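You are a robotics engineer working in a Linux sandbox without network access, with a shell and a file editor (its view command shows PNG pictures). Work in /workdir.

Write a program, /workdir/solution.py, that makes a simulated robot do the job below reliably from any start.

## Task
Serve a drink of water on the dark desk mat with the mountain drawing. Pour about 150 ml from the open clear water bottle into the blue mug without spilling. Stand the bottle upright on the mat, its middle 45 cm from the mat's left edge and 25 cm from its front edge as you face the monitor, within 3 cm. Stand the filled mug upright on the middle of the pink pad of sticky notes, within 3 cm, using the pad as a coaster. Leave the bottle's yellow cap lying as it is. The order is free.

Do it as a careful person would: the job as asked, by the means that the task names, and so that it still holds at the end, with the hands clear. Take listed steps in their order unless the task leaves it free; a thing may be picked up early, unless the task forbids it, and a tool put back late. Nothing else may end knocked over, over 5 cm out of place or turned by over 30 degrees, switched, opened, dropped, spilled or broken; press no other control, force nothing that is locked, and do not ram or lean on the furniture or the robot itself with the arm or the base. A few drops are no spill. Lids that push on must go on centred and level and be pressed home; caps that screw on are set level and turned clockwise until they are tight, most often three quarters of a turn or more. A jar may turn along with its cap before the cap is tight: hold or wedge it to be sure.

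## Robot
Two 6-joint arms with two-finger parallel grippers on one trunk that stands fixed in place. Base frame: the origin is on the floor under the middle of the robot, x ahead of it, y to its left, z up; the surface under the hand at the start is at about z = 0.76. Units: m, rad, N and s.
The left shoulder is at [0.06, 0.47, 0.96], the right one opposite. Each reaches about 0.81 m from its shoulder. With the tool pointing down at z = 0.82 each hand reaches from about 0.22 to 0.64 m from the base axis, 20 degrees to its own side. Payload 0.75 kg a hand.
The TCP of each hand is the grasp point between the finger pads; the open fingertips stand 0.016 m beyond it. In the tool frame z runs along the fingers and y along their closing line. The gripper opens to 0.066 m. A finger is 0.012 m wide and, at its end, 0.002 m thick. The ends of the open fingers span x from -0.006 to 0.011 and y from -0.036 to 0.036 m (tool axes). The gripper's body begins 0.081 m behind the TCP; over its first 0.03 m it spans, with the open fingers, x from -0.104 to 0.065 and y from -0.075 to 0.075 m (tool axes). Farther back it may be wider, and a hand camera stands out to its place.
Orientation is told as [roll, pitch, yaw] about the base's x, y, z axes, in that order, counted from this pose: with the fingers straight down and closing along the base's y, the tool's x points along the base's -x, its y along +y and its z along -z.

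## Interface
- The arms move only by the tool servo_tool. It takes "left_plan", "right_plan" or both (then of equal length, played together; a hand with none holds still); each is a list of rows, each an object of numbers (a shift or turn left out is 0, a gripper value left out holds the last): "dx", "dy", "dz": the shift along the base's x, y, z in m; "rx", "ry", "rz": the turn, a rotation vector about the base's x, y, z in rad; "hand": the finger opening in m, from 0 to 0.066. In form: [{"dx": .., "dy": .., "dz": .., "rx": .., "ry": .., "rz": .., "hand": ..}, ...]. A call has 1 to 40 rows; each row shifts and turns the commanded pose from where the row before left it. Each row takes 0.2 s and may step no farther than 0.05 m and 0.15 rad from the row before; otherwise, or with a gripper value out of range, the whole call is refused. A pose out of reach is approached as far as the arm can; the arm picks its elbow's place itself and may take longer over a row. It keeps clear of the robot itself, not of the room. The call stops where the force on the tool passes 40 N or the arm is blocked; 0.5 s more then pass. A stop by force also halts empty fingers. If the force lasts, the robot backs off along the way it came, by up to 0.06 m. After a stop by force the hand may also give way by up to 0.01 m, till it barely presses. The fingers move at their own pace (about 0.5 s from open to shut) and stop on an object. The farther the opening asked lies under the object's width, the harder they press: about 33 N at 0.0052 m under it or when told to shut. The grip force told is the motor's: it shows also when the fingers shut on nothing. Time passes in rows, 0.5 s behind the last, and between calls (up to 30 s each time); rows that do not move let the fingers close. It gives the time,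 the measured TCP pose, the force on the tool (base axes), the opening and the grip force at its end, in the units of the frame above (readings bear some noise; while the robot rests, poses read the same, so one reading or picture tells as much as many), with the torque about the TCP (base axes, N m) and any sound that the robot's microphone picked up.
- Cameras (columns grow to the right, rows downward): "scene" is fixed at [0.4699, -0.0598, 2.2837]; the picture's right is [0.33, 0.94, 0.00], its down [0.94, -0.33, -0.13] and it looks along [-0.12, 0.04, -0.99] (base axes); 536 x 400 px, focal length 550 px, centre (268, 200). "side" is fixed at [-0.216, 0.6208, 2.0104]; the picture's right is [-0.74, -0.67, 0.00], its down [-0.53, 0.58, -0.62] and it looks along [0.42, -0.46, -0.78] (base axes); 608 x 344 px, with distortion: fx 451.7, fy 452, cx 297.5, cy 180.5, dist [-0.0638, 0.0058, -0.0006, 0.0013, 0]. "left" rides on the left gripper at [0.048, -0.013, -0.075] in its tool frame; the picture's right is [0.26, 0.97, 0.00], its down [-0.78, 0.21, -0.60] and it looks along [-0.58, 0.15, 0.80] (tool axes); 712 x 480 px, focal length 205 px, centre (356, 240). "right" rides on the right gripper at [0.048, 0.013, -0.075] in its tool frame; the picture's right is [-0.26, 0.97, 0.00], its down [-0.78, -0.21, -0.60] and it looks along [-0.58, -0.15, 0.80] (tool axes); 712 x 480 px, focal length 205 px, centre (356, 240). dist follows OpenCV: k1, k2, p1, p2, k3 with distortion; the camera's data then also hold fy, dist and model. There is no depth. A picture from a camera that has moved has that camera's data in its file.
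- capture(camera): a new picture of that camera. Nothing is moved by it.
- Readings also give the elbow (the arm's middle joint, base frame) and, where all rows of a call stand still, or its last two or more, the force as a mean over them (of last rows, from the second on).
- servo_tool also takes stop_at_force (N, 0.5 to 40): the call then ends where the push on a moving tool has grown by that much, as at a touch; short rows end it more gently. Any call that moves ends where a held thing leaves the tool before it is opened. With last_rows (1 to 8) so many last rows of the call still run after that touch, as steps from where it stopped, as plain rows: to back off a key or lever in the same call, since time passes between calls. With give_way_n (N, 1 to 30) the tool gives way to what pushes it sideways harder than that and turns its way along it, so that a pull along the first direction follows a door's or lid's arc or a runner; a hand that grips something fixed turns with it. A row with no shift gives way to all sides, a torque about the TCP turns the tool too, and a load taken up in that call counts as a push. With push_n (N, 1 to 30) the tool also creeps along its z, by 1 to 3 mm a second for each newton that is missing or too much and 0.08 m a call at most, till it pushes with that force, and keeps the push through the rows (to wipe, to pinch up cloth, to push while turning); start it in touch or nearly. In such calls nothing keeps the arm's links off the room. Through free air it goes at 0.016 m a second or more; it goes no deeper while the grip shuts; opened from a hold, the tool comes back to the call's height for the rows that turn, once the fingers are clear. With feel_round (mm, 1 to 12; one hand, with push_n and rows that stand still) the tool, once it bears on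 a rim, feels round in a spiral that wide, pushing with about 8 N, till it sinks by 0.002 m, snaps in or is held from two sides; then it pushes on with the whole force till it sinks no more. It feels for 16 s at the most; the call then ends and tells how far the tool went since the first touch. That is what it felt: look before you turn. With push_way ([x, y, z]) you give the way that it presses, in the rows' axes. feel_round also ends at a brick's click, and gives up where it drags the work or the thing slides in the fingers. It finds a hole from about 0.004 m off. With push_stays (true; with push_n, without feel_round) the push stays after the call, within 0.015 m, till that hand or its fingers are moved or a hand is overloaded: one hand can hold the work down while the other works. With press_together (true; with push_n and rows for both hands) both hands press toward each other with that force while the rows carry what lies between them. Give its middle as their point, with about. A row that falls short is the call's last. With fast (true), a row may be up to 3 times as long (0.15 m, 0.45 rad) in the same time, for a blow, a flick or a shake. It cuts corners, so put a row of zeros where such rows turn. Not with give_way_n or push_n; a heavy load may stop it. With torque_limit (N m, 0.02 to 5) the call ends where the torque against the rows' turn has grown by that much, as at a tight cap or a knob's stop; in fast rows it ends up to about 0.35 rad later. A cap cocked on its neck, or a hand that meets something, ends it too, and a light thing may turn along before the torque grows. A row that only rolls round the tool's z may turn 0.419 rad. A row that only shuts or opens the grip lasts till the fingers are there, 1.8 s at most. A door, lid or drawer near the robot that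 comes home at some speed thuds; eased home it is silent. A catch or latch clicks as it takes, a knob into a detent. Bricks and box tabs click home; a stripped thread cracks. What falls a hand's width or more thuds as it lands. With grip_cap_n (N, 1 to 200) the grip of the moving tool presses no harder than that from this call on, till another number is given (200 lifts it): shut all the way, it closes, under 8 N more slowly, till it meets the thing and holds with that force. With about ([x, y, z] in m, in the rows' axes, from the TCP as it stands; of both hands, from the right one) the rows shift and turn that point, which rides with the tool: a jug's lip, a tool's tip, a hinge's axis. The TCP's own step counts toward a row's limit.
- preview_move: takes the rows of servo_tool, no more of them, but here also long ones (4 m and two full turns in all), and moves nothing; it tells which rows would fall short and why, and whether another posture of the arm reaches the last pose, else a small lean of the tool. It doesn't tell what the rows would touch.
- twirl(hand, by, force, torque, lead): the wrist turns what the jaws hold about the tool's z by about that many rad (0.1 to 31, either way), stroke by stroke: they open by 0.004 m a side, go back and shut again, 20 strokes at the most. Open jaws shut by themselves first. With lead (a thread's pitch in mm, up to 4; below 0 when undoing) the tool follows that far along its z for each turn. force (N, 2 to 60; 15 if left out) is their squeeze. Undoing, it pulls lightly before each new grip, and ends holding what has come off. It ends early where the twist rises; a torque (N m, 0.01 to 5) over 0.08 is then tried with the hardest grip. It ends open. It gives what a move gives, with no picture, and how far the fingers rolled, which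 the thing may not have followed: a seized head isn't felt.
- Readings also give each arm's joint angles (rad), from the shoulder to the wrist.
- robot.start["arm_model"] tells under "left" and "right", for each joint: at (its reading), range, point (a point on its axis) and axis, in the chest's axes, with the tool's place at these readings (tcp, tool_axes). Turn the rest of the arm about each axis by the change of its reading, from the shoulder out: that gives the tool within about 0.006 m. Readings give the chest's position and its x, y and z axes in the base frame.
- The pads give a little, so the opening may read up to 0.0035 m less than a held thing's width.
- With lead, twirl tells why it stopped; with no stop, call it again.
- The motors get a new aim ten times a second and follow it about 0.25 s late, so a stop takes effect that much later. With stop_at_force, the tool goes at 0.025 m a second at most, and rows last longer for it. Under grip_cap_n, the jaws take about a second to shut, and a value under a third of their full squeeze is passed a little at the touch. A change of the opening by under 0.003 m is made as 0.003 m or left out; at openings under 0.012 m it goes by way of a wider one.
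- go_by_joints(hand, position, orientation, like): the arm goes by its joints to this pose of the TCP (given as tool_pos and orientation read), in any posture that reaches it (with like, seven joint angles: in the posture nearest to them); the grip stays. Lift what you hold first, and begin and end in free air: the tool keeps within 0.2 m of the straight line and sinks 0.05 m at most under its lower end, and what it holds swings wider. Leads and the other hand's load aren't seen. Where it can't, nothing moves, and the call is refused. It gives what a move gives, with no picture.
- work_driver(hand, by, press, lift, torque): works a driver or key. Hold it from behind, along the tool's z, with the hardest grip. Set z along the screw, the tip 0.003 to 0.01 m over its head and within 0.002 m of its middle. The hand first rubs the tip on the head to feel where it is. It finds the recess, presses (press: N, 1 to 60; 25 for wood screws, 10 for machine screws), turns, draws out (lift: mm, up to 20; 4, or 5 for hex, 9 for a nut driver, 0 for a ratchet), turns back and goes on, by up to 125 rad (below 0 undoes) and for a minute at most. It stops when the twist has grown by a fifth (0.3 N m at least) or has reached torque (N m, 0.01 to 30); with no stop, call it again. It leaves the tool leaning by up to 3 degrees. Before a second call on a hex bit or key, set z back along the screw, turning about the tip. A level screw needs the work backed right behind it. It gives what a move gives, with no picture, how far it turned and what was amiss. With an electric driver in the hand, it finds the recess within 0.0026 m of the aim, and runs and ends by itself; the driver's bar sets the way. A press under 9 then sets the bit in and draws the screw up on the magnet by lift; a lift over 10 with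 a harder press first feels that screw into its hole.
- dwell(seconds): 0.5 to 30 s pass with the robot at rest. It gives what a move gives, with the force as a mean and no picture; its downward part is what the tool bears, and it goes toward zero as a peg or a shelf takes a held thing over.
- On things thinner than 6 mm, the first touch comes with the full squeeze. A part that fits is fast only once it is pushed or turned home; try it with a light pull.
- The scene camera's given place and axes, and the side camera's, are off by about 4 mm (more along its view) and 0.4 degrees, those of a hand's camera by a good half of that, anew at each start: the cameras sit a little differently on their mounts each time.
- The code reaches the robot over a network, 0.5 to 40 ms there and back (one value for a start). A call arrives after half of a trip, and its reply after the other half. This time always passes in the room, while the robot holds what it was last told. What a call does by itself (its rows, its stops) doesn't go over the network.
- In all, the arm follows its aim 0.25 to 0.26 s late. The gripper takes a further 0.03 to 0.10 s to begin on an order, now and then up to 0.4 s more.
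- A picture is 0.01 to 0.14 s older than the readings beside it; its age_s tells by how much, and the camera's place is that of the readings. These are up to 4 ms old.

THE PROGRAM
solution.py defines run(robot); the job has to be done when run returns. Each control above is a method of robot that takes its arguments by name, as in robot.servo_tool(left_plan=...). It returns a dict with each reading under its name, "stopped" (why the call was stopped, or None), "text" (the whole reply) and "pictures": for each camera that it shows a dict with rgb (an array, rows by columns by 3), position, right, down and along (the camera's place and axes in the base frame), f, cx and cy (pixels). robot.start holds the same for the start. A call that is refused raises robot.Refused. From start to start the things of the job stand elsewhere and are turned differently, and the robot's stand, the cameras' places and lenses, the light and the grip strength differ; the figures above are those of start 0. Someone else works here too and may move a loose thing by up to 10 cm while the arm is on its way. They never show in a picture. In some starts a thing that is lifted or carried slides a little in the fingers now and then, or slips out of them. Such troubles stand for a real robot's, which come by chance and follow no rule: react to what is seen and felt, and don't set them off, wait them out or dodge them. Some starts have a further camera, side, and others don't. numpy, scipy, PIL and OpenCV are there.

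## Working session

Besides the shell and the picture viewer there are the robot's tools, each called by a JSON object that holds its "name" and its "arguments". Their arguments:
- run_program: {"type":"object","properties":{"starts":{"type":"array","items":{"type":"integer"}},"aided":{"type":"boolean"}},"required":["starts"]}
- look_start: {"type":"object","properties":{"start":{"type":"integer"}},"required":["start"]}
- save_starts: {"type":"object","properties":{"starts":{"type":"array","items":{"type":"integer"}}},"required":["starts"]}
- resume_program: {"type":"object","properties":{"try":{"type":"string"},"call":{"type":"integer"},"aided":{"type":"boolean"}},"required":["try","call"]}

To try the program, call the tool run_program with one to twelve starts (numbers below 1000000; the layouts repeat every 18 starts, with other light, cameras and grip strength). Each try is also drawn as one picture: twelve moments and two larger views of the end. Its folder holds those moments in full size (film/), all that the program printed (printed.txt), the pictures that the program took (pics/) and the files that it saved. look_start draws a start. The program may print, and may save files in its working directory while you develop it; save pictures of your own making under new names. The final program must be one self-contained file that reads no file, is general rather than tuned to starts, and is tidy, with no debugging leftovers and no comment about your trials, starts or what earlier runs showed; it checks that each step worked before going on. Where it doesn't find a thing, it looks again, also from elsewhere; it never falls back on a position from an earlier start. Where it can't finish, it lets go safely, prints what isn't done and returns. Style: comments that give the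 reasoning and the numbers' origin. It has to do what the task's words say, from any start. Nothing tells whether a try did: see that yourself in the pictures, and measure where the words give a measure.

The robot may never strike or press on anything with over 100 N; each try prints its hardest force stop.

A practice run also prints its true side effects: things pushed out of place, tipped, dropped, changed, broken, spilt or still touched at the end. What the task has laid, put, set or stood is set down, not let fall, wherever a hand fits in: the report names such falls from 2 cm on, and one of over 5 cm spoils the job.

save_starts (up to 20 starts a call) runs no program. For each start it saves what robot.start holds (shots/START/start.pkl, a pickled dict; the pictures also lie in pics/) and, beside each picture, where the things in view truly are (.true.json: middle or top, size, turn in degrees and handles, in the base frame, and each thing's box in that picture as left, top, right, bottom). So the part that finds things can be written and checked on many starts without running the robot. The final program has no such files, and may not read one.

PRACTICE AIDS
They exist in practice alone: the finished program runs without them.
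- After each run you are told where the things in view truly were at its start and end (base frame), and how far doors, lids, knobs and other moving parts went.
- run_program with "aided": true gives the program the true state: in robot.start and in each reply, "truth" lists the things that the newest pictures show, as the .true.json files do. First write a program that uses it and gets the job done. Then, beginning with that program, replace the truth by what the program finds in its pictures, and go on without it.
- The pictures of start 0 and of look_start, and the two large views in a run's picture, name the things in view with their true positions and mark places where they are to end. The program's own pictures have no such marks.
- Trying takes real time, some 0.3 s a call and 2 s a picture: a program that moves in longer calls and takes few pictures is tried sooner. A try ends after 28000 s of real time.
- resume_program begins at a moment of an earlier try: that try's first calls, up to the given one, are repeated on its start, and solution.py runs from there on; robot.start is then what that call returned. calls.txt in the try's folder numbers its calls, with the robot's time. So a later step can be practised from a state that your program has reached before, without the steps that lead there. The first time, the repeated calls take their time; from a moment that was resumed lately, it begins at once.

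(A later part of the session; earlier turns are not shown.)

```bash
cd /workdir; ls; ls dev; wc -l src/*.py; cat build.sh
```

```text
build.sh
dev
pics
runs
shots
solution.py
src
start0
summ.py
v
arm.py
b1.py
b2.py
b3.py
c1.py
c2.py
collect.py
common.py
e2.py
e3.py
ed.py
f1.py
f2.py
f3.py
g1.py
g2.py
g3.py
g4.py
g5.py
h1.py
h2.py
h3.py
h4.py
h5.py
h6.py
held.py
inject.py
inject2.py
j1.py
k1.py
k2.py
k3.py
k4.py
k5.py
k6.py
k7.py
k8.py
kin.py
lib.py
m1.py
mock.py
mock2.py
mock3.py
ms.sh
p1.py
p2.py
reg.py
s1.py
show.py
show.sh
slides.py
st.py
t1.py
t10.py
t2.py
t3.py
t4.py
t5.py
t6.py
t7.py
t8.py
t9.py
trace.py
u1.py
u10.py
u2.py
u3.py
u4.py
u5.py
u6.py
u7.py
u8.py
u9.py
v1.py
w1.py
w10.py
w11.py
w12.py
w13.py
w14.py
w15.py
w16.py
w2.py
w3.py
w4.py
w5.py
w6.py
w7.py
w8.py
w9.py
  632 src/p1_vision.py
  509 src/p2_plan.py
  757 src/p3_job.py
 1898 total
#!/bin/sh
# build.sh [clean]
cd /workdir
cat src/p1_vision.py src/p2_plan.py src/p3_job.py > dev/lib.py
if [ "$1" = clean ]; then cp dev/lib.py solution.py; else cat dev/lib.py dev/trace.py > solution.py; fi
python -c "import ast,sys; ast.parse(open('solution.py').read())" && wc -l solution.py
```

```bash
cd /workdir; cat src/p1_vision.py
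```

```text
"""Serve a drink of water on the desk mat.

The right hand takes the bottle from the side and pours by rolling its wrist, while the left
hand's camera watches the bottle's mouth and the water level. The mug is too wide for the
jaws, so it is carried by its wall, one finger inside.

The arms' readings are degrees and millimetres off. All places are therefore reckoned in a
map, the overhead picture of the mat, and a hand finds its true pose by matching its own
picture of the mat's drawing against that map.

Units are m and rad. A pose is a pair (TCP position, matrix whose columns are the tool axes).
"""
import copy
from contextlib import suppress
from dataclasses import dataclass, replace
from operator import itemgetter

import cv2
import numpy as np
from scipy.optimize import least_squares
from scipy.spatial.transform import Rotation, Slerp

# ---------------------------------------------------------------------------------------------
# The things. Sizes were measured in calibrated pictures; heights count from a thing's foot.
# ---------------------------------------------------------------------------------------------
MAT_Z = 0.763                        # the desk at 0.76, plus 3 mm of mat
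MAT_HALF = np.array([0.199, 0.449])  # half depth, half width
PAD_HALF, PAD_H = 0.038, 0.010
CAP_R, CAP_H = 0.016, 0.013
MUG_R, MUG_H = 0.039, 0.095
MUG_BORE, MUG_FLOOR = 0.0345, 0.007  # inner radius, height of the inner floor
HANDLE_OUT = 0.077                   # from the mug's axis to the outside of its handle
BOTTLE_R, BOTTLE_H = 0.032, 0.213
LABEL_LOW, LABEL_TOP = 0.0625, 0.1105  # the label, up to the green stripe along its top
LABEL_Z = 0.087
RING_R, RING_Z = 0.0148, 0.2005      # the yellow ring that the cap left on the neck
MOUTH_R = 0.012

# What the task asks for.
DRINK_ML = 150.0
BOTTLE_FROM_LEFT, BOTTLE_FROM_FRONT = 0.45, 0.25

UP = np.array([0.0, 0.0, 1.0])
deg = np.radians


def heading(angle):
    """Level unit vector(s) at this angle from the base's x."""
    angle = np.asarray(angle, float)
    return np.stack([np.cos(angle), np.sin(angle), np.zeros_like(angle)], -1)


def bearing(vector):
    return np.arctan2(vector[..., 1], vector[..., 0])


def wrap(angle):
    return (angle + np.pi) % (2 * np.pi) - np.pi


def level_distance(a, b):
    return np.linalg.norm((np.asarray(a) - b)[..., :2], axis=-1)


def unit(vector):
    return vector / np.linalg.norm(vector, axis=-1, keepdims=True)


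def turn(rotvec):
    return Rotation.from_rotvec(rotvec).as_matrix()


def turn_between(old, new):
    return Rotation.from_matrix(new @ old.T).as_rotvec()


def grid(centre, half, z, cell):
    """Points on a level rectangle; the first index runs along x, the second along y."""
    half = np.broadcast_to(half, 2)
    x, y = (c + np.arange(-h, h + cell / 2, cell) for c, h in zip(centre[:2], half))
    return np.stack(np.broadcast_arrays(x[:, None], y[None, :], z), -1)


def climb(score, start, spread, rounds=14, count=240):
    """Maximise score(rows of parameters) by the cross-entropy method, which needs no smooth
    slope and so suits scores read off pictures. Returns the best parameters and their score."""
    rng = np.random.default_rng(0)
    best = mean = np.asarray(start, float)
    cov = np.diag(np.square(spread))
    for _ in range(rounds):
        tries = np.vstack([best, rng.multivariate_normal(mean, cov, count, method="cholesky")])
        scores = score(tries)
        top = tries[np.argsort(-scores)[:count // 10]]
        best, mean, cov = top[0], top.mean(0), 0.3 * cov + 0.7 * np.cov(top.T)
    return best, float(scores.max())


# ---------------------------------------------------------------------------------------------
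# Pictures
# ---------------------------------------------------------------------------------------------
class View:
    """A picture with its camera's pose, and the colour cues drawn from it."""

    def __init__(self, picture, gains=1.0):
        self.pos = np.array(picture["position"], float)
        axes = np.array([picture["right"], picture["down"], picture["along"]], float).T
        self.axes = Rotation.from_matrix(axes).as_matrix()
        self.f = float(picture["f"])
        self.centre = np.array([picture["cx"], picture["cy"]]) - 0.5  # in pixel indices
        self.rgb = np.asarray(picture["rgb"] * gains, np.float32)
        r, g, b = cv2.split(cv2.GaussianBlur(self.rgb, (0, 0), 0.6))
        # Cues are ratios, so that brightness drops out; the added 20 tames the grain in dark
        # parts. Each ramp runs from what the mat or the wood may show under a colour cast
        # up to what the thing itself shows.
        ramp = lambda value, low, high: np.clip((value - low) / (high - low), 0, 1)
        self.blue = ramp((b - (r + g) / 2) / (b + 20), 0.30, 0.42)
        self.pink = ramp((np.minimum(r, b) - g) / (g + 20), 0.04, 0.12)
        self.green = ramp((g - np.maximum(r, b)) / (g + 20), 0.0, 0.20)
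        self.yellow = ramp((np.minimum(r, g) - b) / (r + 20), -0.05, 0.50)
        self.warm = np.clip((r - b) / (r + b + 20) / 0.25, -1, 1)  # wood +, mat -
        self.red = np.log(r + 20)  # in red, white stands out against both the mat and the mug
        self.tones = np.log(cv2.merge([r, g, b]) + 10)

    def placed(self, pos, axes):
        other = copy.copy(self)
        other.pos, other.axes = pos, axes
        return other

    def moved(self, shift, rotation):
        return self.placed(self.pos + shift, rotation @ self.axes)

    def without_cap(self, cap):
        """Blind to the yellow of the cap lying here, which looks like a ring when half hidden."""
        other = copy.copy(self)
        pixels = np.mgrid[:self.rgb.shape[1], :self.rgb.shape[0]].T
        off_cap = level_distance(self.on_level(pixels, MAT_Z + CAP_H), cap) > CAP_R + 0.008
        other.yellow = self.yellow * off_cap
        return other

    def project(self, points):
        local = (points - self.pos) @ self.axes
        return local[..., :2] / np.maximum(local[..., 2:], 1e-4) * self.f + self.centre

    def on_level(self, pixels, z):
        """Where the rays through these pixels come down to height z."""
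        flat = (pixels - self.centre) / self.f
        rays = np.concatenate([flat, np.ones_like(flat[..., :1])], -1) @ self.axes.T
        return self.pos + rays * (z - self.pos[2]) / np.minimum(rays[..., 2:], -1e-3)

    def sees(self, points, border=2):
        pixels = self.project(points)
        size = np.array(self.rgb.shape[1::-1]) - 1
        return np.all((pixels > border) & (pixels < size - border), -1)

    def read(self, image, points):
        """The image's values where these points show; the border's value beyond it."""
        pixels = np.clip(self.project(points), -10, 5000).astype(np.float32)
        values = cv2.remap(image, pixels.reshape(len(points), -1, 2), None, cv2.INTER_LINEAR,
                           borderMode=cv2.BORDER_REPLICATE)
        return values.reshape(points.shape[:-1] + image.shape[2:])

    def excess(self, cue):
        """A measure for rows of points: how much more of the cue shows at on than at off."""
        return lambda on, off: self.read(cue, on).mean(1) - self.read(cue, off).mean(1)

    def contrast(self, on, off):
        """A measure for edges against any background: how unlike in colour the pairs of points
        are. The root makes many weak steps count for more than a few strong ones."""
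        steps = self.read(self.tones, on) - self.read(self.tones, off)
        return np.sqrt(np.linalg.norm(steps, axis=-1)).mean(1)


def outline(half, inset, count):
    """Points along a rectangle's four sides, this far inside, short of the corners."""
    hx, hy = np.broadcast_to(half, 2)
    run, zero = np.linspace(-0.9, 0.9, count), np.zeros(count)
    sides = [(run * hx, zero + s * (hy - inset)) for s in (1, -1)]
    sides += [(zero + s * (hx - inset), run * hy) for s in (1, -1)]
    return np.vstack([np.stack([x, y, zero], -1) for x, y in sides])


def laid_out(points, tries, z):
    """Flat points shifted and turned by each row (x, y, yaw) of tries."""
    x, y, yaw = tries.T[:, :, None]
    return np.stack(np.broadcast_arrays(x + points[:, 0] * np.cos(yaw) - points[:, 1] * np.sin(yaw),
                                        y + points[:, 0] * np.sin(yaw) + points[:, 1] * np.cos(yaw),
                                        z), -1)


def find_mat(view):
    """Find the rectangle of the mat's size that is dark blue inside and has wood along its
    edges; edges that are hidden just do not count. The mat's known size also tells the camera's
    true height. Returns the mat's middle and yaw and the error of that height, or None."""
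    cell = 0.004
    points = grid((0.4, 0.0), (0.5, 1.0), MAT_Z, cell)
    warm = view.read(view.warm, points) * view.sees(points)
    size = lambda grow: tuple(int(n) | 1 for n in (2 * (MAT_HALF + grow) / cell)[::-1])
    total = lambda grow: cv2.boxFilter(warm, -1, size(grow), normalize=False,
                                       borderType=cv2.BORDER_CONSTANT)
    rough = total(0.012) - 2 * total(0.0) + 0.9 * total(-0.012)
    start = points[np.unravel_index(rough.argmax(), rough.shape)]

    def score(tries):
        z = MAT_Z - tries[:, 3:]  # a higher camera sees what a lower mat would show
        inner, outer = (laid_out(outline(MAT_HALF, inset, 60), tries[:, :3], z)
                        for inset in (0.002, -0.002))
        step = view.read(view.red, outer) - view.read(view.red, inner)
        woody = view.read(view.warm, outer) > view.read(view.warm, inner) + 0.3
        return np.mean(step * woody * view.sees(outer), 1) - 0.005 * (tries[:, 3] / 0.02) ** 2

    best, quality = climb(score, (*start[:2], 0, 0), (0.008, 0.008, 0.015, 0.015), 20, 400)
    return (np.array([best[0], best[1], MAT_Z]), best[2], best[3]) if quality > 0.15 else None


def white_balance(view, middle):
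    """Gains for red, green and blue that undo the camera's cast, which can halve the yellow of
    the bottle's thin ring. The brightest 4 % of the mat are the bluish white of its drawing."""
    rgb = view.read(view.rgb, grid(middle, MAT_HALF - 0.01, MAT_Z, 0.003)).reshape(-1, 3)
    white = np.median(rgb[rgb.min(1) >= np.percentile(rgb.min(1), 96)], 0)
    return np.array([0.94, 1.01, 1.05]) * white.mean() / white


class MatMap:
    """The overhead picture of the mat, laid flat, against which hand pictures are matched."""
    CELL = 0.002  # about one overhead pixel
    HALF = 12     # patches are 5 cm wide, which takes in a tree or two waves

    def __init__(self, view, middle):
        self.points = grid(middle, MAT_HALF, MAT_Z, self.CELL)
        self.image = self.flatten(view)
        seen, n = view.sees(self.points), self.HALF
        rows, columns = (range(n, size - n, 10) for size in self.image.shape)
        self.patches = [(i, j) for i in rows for j in columns
                        if seen[i - n:i + n + 1, j - n:j + n + 1].all()
                        and self.image[i - n:i + n + 1, j - n:j + n + 1].std() > 10]

    def flatten(self, view):
        return cv2.GaussianBlur(view.read(view.rgb, self.points)[..., 1], (0, 0), 0.8)

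    def correlate(self, view, reach):
        """Middles of the patches in view, and how well each fits when slid up to reach cells."""
        flat = np.pad(self.flatten(view), reach, mode="edge")
        n, middles, fits = self.HALF, [], []
        for i, j in self.patches:
            ray = self.points[i, j] - view.pos
            smear = ray @ ray / abs(ray[2]) / view.f  # a pixel's length on the mat
            if smear < 0.012 and view.sees(self.points[i, j], 6):
                middles.append(self.points[i, j])
                fits.append(cv2.matchTemplate(
                    flat[i - n:i + n + 1 + 2 * reach, j - n:j + n + 1 + 2 * reach],
                    self.image[i - n:i + n + 1, j - n:j + n + 1], cv2.TM_CCOEFF_NORMED))
        return np.array(middles), np.nan_to_num(np.array(fits))

    def rough_turn(self, view, span):
        """The turn of the camera, within span degrees, that makes the most patches fit. All
        patches vote together because the waves and trees look alike one by one."""
        reach = 36
        middles, fits = self.correlate(view, reach)
        if len(middles) == 0:
            return np.zeros(3)
        fits = np.array([cv2.dilate(np.clip(fit, 0, 1) ** 3, np.ones((5, 5))) for fit in fits])
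        steps = deg(np.arange(-span, span + 1.0))
        turns = np.stack(np.meshgrid(steps, steps, steps), -1).reshape(-1, 3)
        rays = (middles - view.pos) @ turn(turns)
        landed = view.pos + rays * (MAT_Z - view.pos[2]) / np.minimum(rays[..., 2:], -1e-3)
        slid = np.clip(np.round((landed - middles)[..., :2] / self.CELL) + reach, 0, 2 * reach)
        slid = slid.astype(int)
        return turns[fits[np.arange(len(middles)), slid[..., 0], slid[..., 1]].sum(1).argmax()]

    def matches(self, view, reach):
        """Map points, the pixels where they show, and 2 x 2 weights from the sharpness of each
        match: a patch with one straight line says nothing about sliding along it."""
        points, found, weights = [], [], []
        for middle, fit in zip(*self.correlate(view, reach)):
            i, j = np.unravel_index(fit.argmax(), fit.shape)
            if fit[i, j] < 0.75 or not (0 < i < 2 * reach and 0 < j < 2 * reach):
                continue
            n = fit[i - 1:i + 2, j - 1:j + 2].astype(float)
            slope = np.array([n[2, 1] - n[0, 1], n[1, 2] - n[1, 0]]) / 2
            mixed = (n[2, 2] + n[0, 0] - n[0, 2] - n[2, 0]) / 4
            bend = -np.array([[n[2, 1] + n[0, 1] - 2 * n[1, 1], mixed],
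                              [mixed, n[1, 2] + n[1, 0] - 2 * n[1, 1]]])
            sharp, ways = np.linalg.eigh(bend)
            sharp = np.maximum(sharp, 1e-3)
            slide = np.array([i, j]) - reach + np.clip(ways @ (ways.T @ slope / sharp), -1, 1)
            points.append(middle)
            found.append(middle + np.r_[slide * self.CELL, 0])
            weights.append((ways * np.sqrt(sharp / 0.1)).T)
        return np.array(points), view.project(np.reshape(found, (-1, 3))), np.array(weights)

    def locate(self, view, span):
        """The view with its camera's true pose, or None if too little of the drawing shows."""
        change = np.r_[0, 0, 0, self.rough_turn(view, span)]
        for reach in (8, 5, 3, 3):
            points, pixels, weights = self.matches(view.moved(change[:3], turn(change[3:])), reach)
            if len(points) < 20:
                return None

            def misfit(x):
                # Matches are good to 0.7 mm; the last terms keep a poor view from running off.
                off = (view.moved(x[:3], turn(x[3:])).on_level(pixels, MAT_Z) - points)[:, :2]
                return np.r_[np.einsum("nij,nj->ni", weights, off).ravel() / 0.0007,
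                             x[:3] / 0.02, x[3:] / 0.1]

            result = least_squares(misfit, change, loss="cauchy", x_scale=0.01)
            change = result.x
< truncated lines 307-359 >
...eturn peak(ring_mean(yellow, -1, CAP_R * 0.75) - ring_mean(yellow, 0.022, 0.028), centre, half)


def find_bottle(view, centre, half):
    """The bottle is clear, so look for its yellow ring, at the height that it has when upright."""
    yellow = flat_cue(view, view.yellow, centre, half, RING_Z)
    inside = ring_mean(yellow, -1, 0.008)
    outside = ring_mean(yellow, RING_R + 0.005, RING_R + 0.009)
    ring = ring_mean(yellow, RING_R - 0.002, RING_R + 0.002)
    return peak(ring - (np.maximum(inside, outside) + outside) / 2, centre, half)


def find_mug(view, centre, half, base=0.0):
    """A white rim of the right size, with blue nearby; base is the height that it stands on."""
    red = flat_cue(view, view.red, centre, half, base + MUG_H)
    blue = flat_cue(view, view.blue, centre, half, base + MUG_H)
    rim = (ring_mean(red, MUG_R - 0.004, MUG_R - 0.001)
           - ring_mean(red, MUG_R + 0.002, MUG_R + 0.005))
    # Seen from straight above, the handle's 3 % of the surround is all the blue there is.
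    near_blue = np.clip(ring_mean(blue, MUG_R, MUG_R + 0.025) / 0.03, 0, 1)
    # The inside is white, which tells the mug from the pad, as bright and of much the same size.
    coloured = blue + flat_cue(view, view.pink, centre, half, base + MUG_H) ** 2
    foot, quality = peak(rim * near_blue - ring_mean(coloured, -1, MUG_R - 0.01), centre, half)
    return foot + base * UP, quality


def fit_rim(view, foot):
    """Refine the mug's foot from the outer edge of its white rim. The quality is the share of
    the rim where a clear step down from white lies within 1 mm of the fit."""
    top = foot + MUG_H * UP
    ways = heading(np.linspace(0, 2 * np.pi, 120, endpoint=False))
    for span in (0.006, 0.003, 0.002):
        radii = MUG_R + np.linspace(-span, span, 41)
        points = top + ways[:, None] * radii[:, None]
        red = view.read(view.red, points)
        drop = -np.gradient(cv2.blur(np.exp(red), (5, 1)), axis=1)
        edge = points[np.arange(len(ways)), drop.argmax(1), :2]
        result = least_squares(lambda xy: level_distance(edge, xy) - MUG_R, top[:2],
                               loss="cauchy", f_scale=0.0003, x_scale=0.001, gtol=None)
        top[:2] = result.x
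    clear = red[:, :20].max(1) - red[:, 21:].min(1) > 0.2
    return top - MUG_H * UP, float(np.mean(clear & (np.abs(result.fun) < 0.001)))


def find_handle(view, foot):
    """The bearing of the mug's handle. Parts that would show against the mug's own body say
    nothing, so a handle hidden behind it wins by all other bearings showing no blue."""
    angles = deg(np.arange(0, 360, 3))
    arc = deg(np.linspace(-65, 65, 15))  # the handle is a half loop, from 25 to 85 mm high
    out, height = MUG_R + 0.032 * np.cos(arc), 0.055 + 0.027 * np.sin(arc)
    points = foot + heading(angles)[:, None] * out[:, None] + height[:, None] * UP
    pixels = view.project(points)
    off_axis = np.min([level_distance(view.on_level(pixels, foot[2] + z), foot)
                       for z in np.linspace(0, MUG_H, 20)], 0)
    telling = (off_axis > MUG_R + 0.003) & view.sees(points)
    votes = np.sum((view.read(view.blue, points) - 0.3) * telling, 1)
    return angles[np.argmax(sum(np.roll(votes, k) for k in range(-2, 3)))]


# ---------------------------------------------------------------------------------------------
# Close looks with the hands' cameras. A thing's pose is here a pair (foot, axis).
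# ---------------------------------------------------------------------------------------------
def mount_error(views):
    """How far a hand's camera sits from its told place. The views, placed in the tool frame,
    show the open fingers, whose outline is known; 2 mm matter when the bottle has 1.5 to spare."""
    edges = np.array([[(-0.0027, 0.0331, 0.0075), (-0.0200, 0.0378, -0.0395)],   # along the pad
                      [(0.0105, 0.0377, 0.0085), (0.0161, 0.0520, -0.0215)]])    # along the back
    points = np.vstack([np.linspace(*edge, 30) for edge in edges])
    across = np.repeat([(0, -0.0005, 0), (0.0004, 0.0003, 0)], 30, axis=0)
    points, across = (np.vstack([part, part * [1, -1, 1]]) for part in (points, across))

    def score(shifts):
        at = points - shifts[:, None]
        contrast = np.mean([view.contrast(at + across, at - across) for view in views], 0)
        return contrast - 0.004 * np.sum((shifts / 0.002) ** 2, 1)

    return climb(score, np.zeros(3), np.full(3, 0.002))[0]


def on_thing(view, thing, angle, radius, height):
    """Points in cylinder coordinates about a thing's axis; angle 0 faces the camera."""
    foot, axis = thing
    side = unit(np.cross(axis, view.pos - foot))
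    angle, radius, height = (v.reshape(-1, 1) for v in np.broadcast_arrays(angle, radius, height))
    outward = np.cos(angle) * np.cross(side, axis) + np.sin(angle) * side
    return foot + radius * outward + height * axis


def fit_marks(measure, thing, on, off, shift, tilt=0.0, pivot_height=0.0):
    """Shift and tilt a thing, by about the given amounts, until its points on and off give the
    highest measure. Returns its pose and that measure."""
    foot, axis = thing
    pivot = foot + pivot_height * axis
    hinges = np.linalg.svd(axis[None])[2][1:]
    spread = np.array([shift, shift, shift, tilt, tilt]) + 1e-6

    def score(tries):
        turned = turn(tries[:, 3:] @ hinges).transpose(0, 2, 1)
        placed = (pivot + tries[:, None, :3] + (points - pivot) @ turned for points in (on, off))
        return measure(*placed) - 0.002 * np.sum((tries / spread) ** 2, 1)

    best, quality = climb(score, np.zeros(5), spread, 16, 400)
    rotation = turn(best[3:] @ hinges)
    return (pivot + best[:3] + rotation @ (foot - pivot), rotation @ axis), quality


def flank_angle(view, thing, radius):
    """How far round from the camera a thing's wall turns out of sight."""
    distance = np.linalg.norm(np.cross(view.pos - thing[0], thing[1]))
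    return np.arccos(min(radius / distance, 0.9))


def fit_label(view, bottle, shift):
    """Shift the bottle to where its label shows: sharp edges, a green stripe along the top and
    the bottom, and no green beyond. The print in between differs from side to side."""
    flank = flank_angle(view, bottle, BOTTLE_R)
    around = np.linspace(-0.9, 0.9, 24) * flank
    upward = np.linspace(LABEL_LOW + 0.001, 0.076, 12)  # the fingers cover the flanks above
    low, top, flanks = np.split(np.arange(72), 3)

    def border(inset):
        ends = [[LABEL_LOW + inset], [LABEL_TOP - inset / 2]]
        return np.vstack([on_thing(view, bottle, around, BOTTLE_R, ends),
                          on_thing(view, bottle, [[-flank], [flank]], BOTTLE_R - inset, upward)])

    def measure(on, off):
        green = lambda points: view.read(view.green, points).mean(1)
        stripes = (green(on[:, low]) + green(off[:, top])) / 2
        return view.contrast(on, off[:, :72]) + stripes - 1.5 * green(off[:, 72:])

    for step, share in ((0.0017, 1.0), (0.0012, 0.5), (0.0006, 0.2)):
        off = border(-step)
        beyond = off[low], off[flanks], border(-0.004), border(-0.008)
        bottle, quality = fit_marks(measure, bottle, border(step), np.vstack([off, *beyond]),
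                                    shift * share)
    return bottle, quality


def fit_ring(view, bottle, shift, tilt):
    """Shift the bottle, or swing it about its label, to where its yellow ring shows. The near
    side counts more, as the neck veils the far one."""
    around = np.r_[np.linspace(-np.pi, np.pi, 20, endpoint=False), np.linspace(-1.5, 1.5, 20)]
    on = on_thing(view, bottle, around, RING_R, RING_Z)
    off = on_thing(view, bottle, around, RING_R + np.array([[-0.005], [0.004]]), RING_Z)
    return fit_marks(view.excess(view.yellow), bottle, on, off, shift, tilt, LABEL_Z)


def fit_bottle(view, bottle, shift):
    """The bottle's pose from the right hand, and the quality. The label gives the place, but
    is too short to tell the tilt; the ring, 11 cm higher, does that."""
    bottle, quality = max((fit_label(view, bottle, share * shift) for share in (0.5, 1)),
                          key=itemgetter(1))
    for tilt in (0.1, 0.03):
        swung, ring_quality = fit_ring(view, bottle, 0.0, tilt)
        if ring_quality > 0.04:
            bottle, quality = fit_label(view, swung, 0.002)
    return bottle, quality + ring_quality


def bottle_score(view, cues, feet, axes):
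    """How well the label's stripes, its flanks and the ring show, for rows of poses."""
    side = np.cross(axes, view.pos - feet)  # as long as the camera is far from the axis
    flank = np.arccos(np.minimum(BOTTLE_R / np.linalg.norm(side, axis=1), 0.9))
    frames = np.stack([np.cross(unit(side), axes), unit(side), axes], 1)[:, None]

    def lines(angle, radius, height):
        """Green, red and yellow by line, pose and point, in the coordinates of on_thing."""
        points = np.broadcast_arrays(radius * np.cos(angle), radius * np.sin(angle), height)
        seen = view.read(cues, feet[:, None, None] + np.stack(points, -1) @ frames)
        return seen.transpose(3, 1, 0, 2)

    # Lines under and on the label's lower stripe, and under, on and over its upper one.
    heights = np.array([0.054, 0.057, 0.060, 0.063, 0.0652, 0.109, 0.111, 0.113])[:, None]
    green, red, _ = lines(np.linspace(-1, 1, 20), BOTTLE_R, heights)
    lower = green[3:5].min(0) - green[:3].max(0)
    upper = green[6] - green[[5, 7]].max(0) + np.clip(red[5] - red[6], 0, 0.7)
    # Lines on the ring, and inside and outside of it.
    radii = RING_R + np.array([0, -0.005, 0.004])[:, None]
    _, _, yellow = lines(deg(np.arange(0, 360, 18)), radii, RING_Z)
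    ring = 2 * yellow[0] - yellow[1] - yellow[2]
    # Lines 1 and 3 mm inside and outside of the flanks, where green or white has to end. They
    # tell the tilt when the ring and the lower stripe are out of view.
    radii = BOTTLE_R + np.array([-0.001, -0.003, 0.001, 0.003])[:, None]
    upward = np.tile(np.linspace(LABEL_LOW + 0.002, LABEL_TOP - 0.002, 10), 2)
    green, red, _ = lines(flank[:, None, None] * np.repeat([-1, 1], 10), radii, upward)
    ends = np.maximum(green[:2], np.clip(red[:2] - red[2:], 0, 1)) - green[2:]
    return np.mean(lower + upper + ring + np.sum(ends * (red[2:] > 0), 0), 1)


def search_bottle(view, placed, known, low, high, spread):
    """The best pose, and its quality, for parameters between low and high. placed turns rows of
    them into feet, axes and costs. The stripes are narrow, so it takes many tries to land on
    them; the best twelve and the known parameters are then refined, by about spread."""
    cues = cv2.merge([view.green, view.red, view.yellow])
    cues[[0, -1]] = cues[:, [0, -1]] = 0  # so that nothing shows beyond the picture

    def score(tries):
        feet, axes, costs = placed(tries)
        return bottle_score(view, cues, feet, axes) - costs

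    tries = np.random.default_rng(0).uniform(low, high, (80000, len(low)))
    scores = np.concatenate([score(batch) for batch in np.split(tries, 80)])
    best, quality = max((climb(score, start, spread, 16, 300)
                         for start in (known, *tries[np.argsort(-scores)[:12]])), key=itemgetter(1))
    (foot,), (axis,), _ = placed(best[None])
    return (foot, axis), quality


def seek_standing_bottle(view, foot):
    """The rough pose of a bottle that stands within 6 cm of this foot, and the quality."""
    def placed(tries):
        axes = unit(np.c_[tries[:, 3:], np.ones(len(tries))])
        return foot + tries[:, :3] + LABEL_Z * (UP - axes), axes, 10 * (1 - axes[:, 2])

    span = np.array([0.06, 0.06, 0.025, 0.05, 0.05])  # the label's shift, and the lean
    return search_bottle(view, placed, np.zeros(5), -span, span, (0.003, 0.003, 0.002, 0.03, 0.03))


def fit_held_bottle(view, bottle):
    """The pose of a held bottle, and the quality; the view and its last known pose are in the
    tool frame. A bottle that slides until it drags on the mat swings far, so all that the jaws
    allow is searched: the grip's height on it, its swing, its lean, its depth and its side."""
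    def placed(tries):
        height, swing, lean, depth, side = tries.T[:, :, None]
        axes = -(turn(lean * [0, 0, 1]) @ turn(swing * [0, -1, 0]))[..., 0]
        off_pads = ((depth + 0.005) / 0.005) ** 2 + (side / 0.0015) ** 2
        return depth * [0, 0, 1] + side * [0, 1, 0] - height * axes, axes, 0.01 * off_pads[:, 0]

    foot, axis = bottle
    height = -foot[0] / axis[0]
    _, side, depth = foot + height * axis
    known = height, np.arcsin(-axis[2]), np.arcsin(-axis[1]), depth, side
    return search_bottle(view, placed, known, (0.08, deg(-15), -0.15, -0.016, -0.002),
                         (0.16, deg(55), 0.15, 0.002, 0.002), (0.002, 0.04, 0.03, 0.002, 0.001))


def fit_mug(view, mug, shift):
    """The pose of a held mug, from its white rim and its blue outline, and the quality."""
    def marks(step):
        flank, radius = flank_angle(view, mug, MUG_R), MUG_R - step
        return np.vstack([
            on_thing(view, mug, np.linspace(0, 2 * np.pi, 80, endpoint=False), radius, MUG_H),
            on_thing(view, mug, [[-flank], [flank]], radius, np.linspace(0.005, 0.085, 20)),
            on_thing(view, mug, np.linspace(-flank, flank, 20), radius, step + 0.001)])

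    def measure(on, off):
        return (view.excess(view.red)(on[:, :80], off[:, :80])
                + view.excess(view.blue)(on[:, 80:], off[:, 80:]))

    for step, share in ((0.003, 1.0), (0.0016, 0.5), (0.0008, 0.25)):
        mug, quality = fit_marks(measure, mug, marks(step), marks(-step), shift * share,
                                 0.08 * share, 0.07)
    return mug, quality


def water_in_mug(view, foot):
    """Millilitres in the mug, or None while no water line shows. Water tints the white wall
    behind it blue-green by about 7 %, so the far wall is unrolled and searched for a level
    step in tint. The median around the wall ignores the stream and the bottle's mouth."""
    cell, band = 0.0005, 10
    heights = np.arange(MUG_FLOOR - 0.004, MUG_H, cell)
    ways = heading(bearing(foot - view.pos) + deg(np.arange(-70, 71, 2)))
    wall = foot + ways * MUG_BORE + heights[:, None, None] * UP
    at_rim = view.on_level(view.project(wall), foot[2] + MUG_H)
    in_sight = (level_distance(at_rim, foot) < MUG_BORE - 0.001) | (heights[:, None] > MUG_H - 0.01)
    r, g, b = cv2.split(cv2.blur(view.read(view.rgb, wall), (3, 1)) + 5)
    total = np.cumsum(np.log((g + b) / 2 / r), 0)
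    steps = (2 * total[band:-band] - total[:-2 * band] - total[2 * band:]) / band
    steps = np.array([np.median(row[seen]) if seen.sum() > 15 else 0.0
                      for row, seen in zip(steps, in_sight[:-2 * band])])
    best = steps.argmax()
    depth = heights[best + band] + cell / 2 - MUG_FLOOR
    # Grain and shading make steps of up to 1.4 %; the line makes 2.8 % or more.
    return np.pi * MUG_BORE ** 2 * depth * 1e6 if steps[best] > 0.021 else None
```

```bash
cd /workdir; sed -n 305,362p src/p1_vision.py
```

```text
            result = least_squares(misfit, change, loss="cauchy", x_scale=0.01)
            change = result.x
        agreeing = np.sum(np.linalg.norm(result.fun[:-6].reshape(-1, 2), axis=1) < 2)
        return view.moved(change[:3], turn(change[3:])) if agreeing >= 20 else None


# ---------------------------------------------------------------------------------------------
# Finding the things. Each finder searches a rectangle (centre, half sizes) in any view and
# returns a foot point with a quality, for the caller to judge.
# ---------------------------------------------------------------------------------------------
CELL = 0.002


def ring_mean(image, inner, outer):
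    """At each cell of a flat image, its mean between these radii around that cell."""
    n = int(outer / CELL) + 1
    radius = np.hypot(*np.mgrid[-n:n + 1, -n:n + 1]) * CELL
    kernel = np.clip(np.minimum(radius - inner, outer - radius) / CELL + 0.5, 0, 1)
    return cv2.filter2D(image, -1, (kernel / kernel.sum()).astype(np.float32),
                        borderType=cv2.BORDER_REPLICATE)


def flat_cue(view, cue, centre, half, height):
    """A cue laid flat at this height over the mat, 6 cm beyond the rectangle all round."""
    points = grid(centre, np.asarray(half) + 0.06, MAT_Z + height, CELL)
    return view.read(cue, points) * view.sees(points).astype(np.float32)


def peak(score, centre, half):
    """The best place within the rectangle of a score made from flat cues."""
    points = grid(centre, np.asarray(half) + 0.06, MAT_Z, CELL)
    score = np.where(np.all(np.abs(points - centre)[..., :2] <= half, -1), score, -np.inf)
    return points[np.unravel_index(score.argmax(), score.shape)], float(score.max())


def find_pad(view, centre, half):
    """The quality is the share of the pad's border that shows; with the mug on it, corners do."""
    pink = flat_cue(view, view.pink, centre, half, PAD_H)
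    start, _ = peak(ring_mean(pink, -1, PAD_HALF * 1.3), centre, half)
    inside = grid((0, 0), PAD_HALF - 0.004, 0, 0.0068).reshape(-1, 3)

    def score(tries):
        share = lambda points: view.read(view.pink, laid_out(points, tries, MAT_Z + PAD_H)).mean(1)
        border = share(outline(PAD_HALF, 0.002, 14)) - share(outline(PAD_HALF, -0.003, 14))
        return (border + share(inside)) / 2

    best, quality = max((climb(score, (start[0], start[1], yaw), (0.01, 0.01, 0.3))
                         for yaw in deg([0, 30, 60])), key=itemgetter(1))
    return np.array([best[0], best[1], MAT_Z]), quality


def find_cap(view, centre, half):
    """A full yellow disc, unlike the ring on the bottle's neck."""
    yellow = flat_cue(view, view.yellow, centre, half, CAP_H)
    return peak(ring_mean(yellow, -1, CAP_R * 0.75) - ring_mean(yellow, 0.022, 0.028), centre, half)


def find_bottle(view, centre, half):
```

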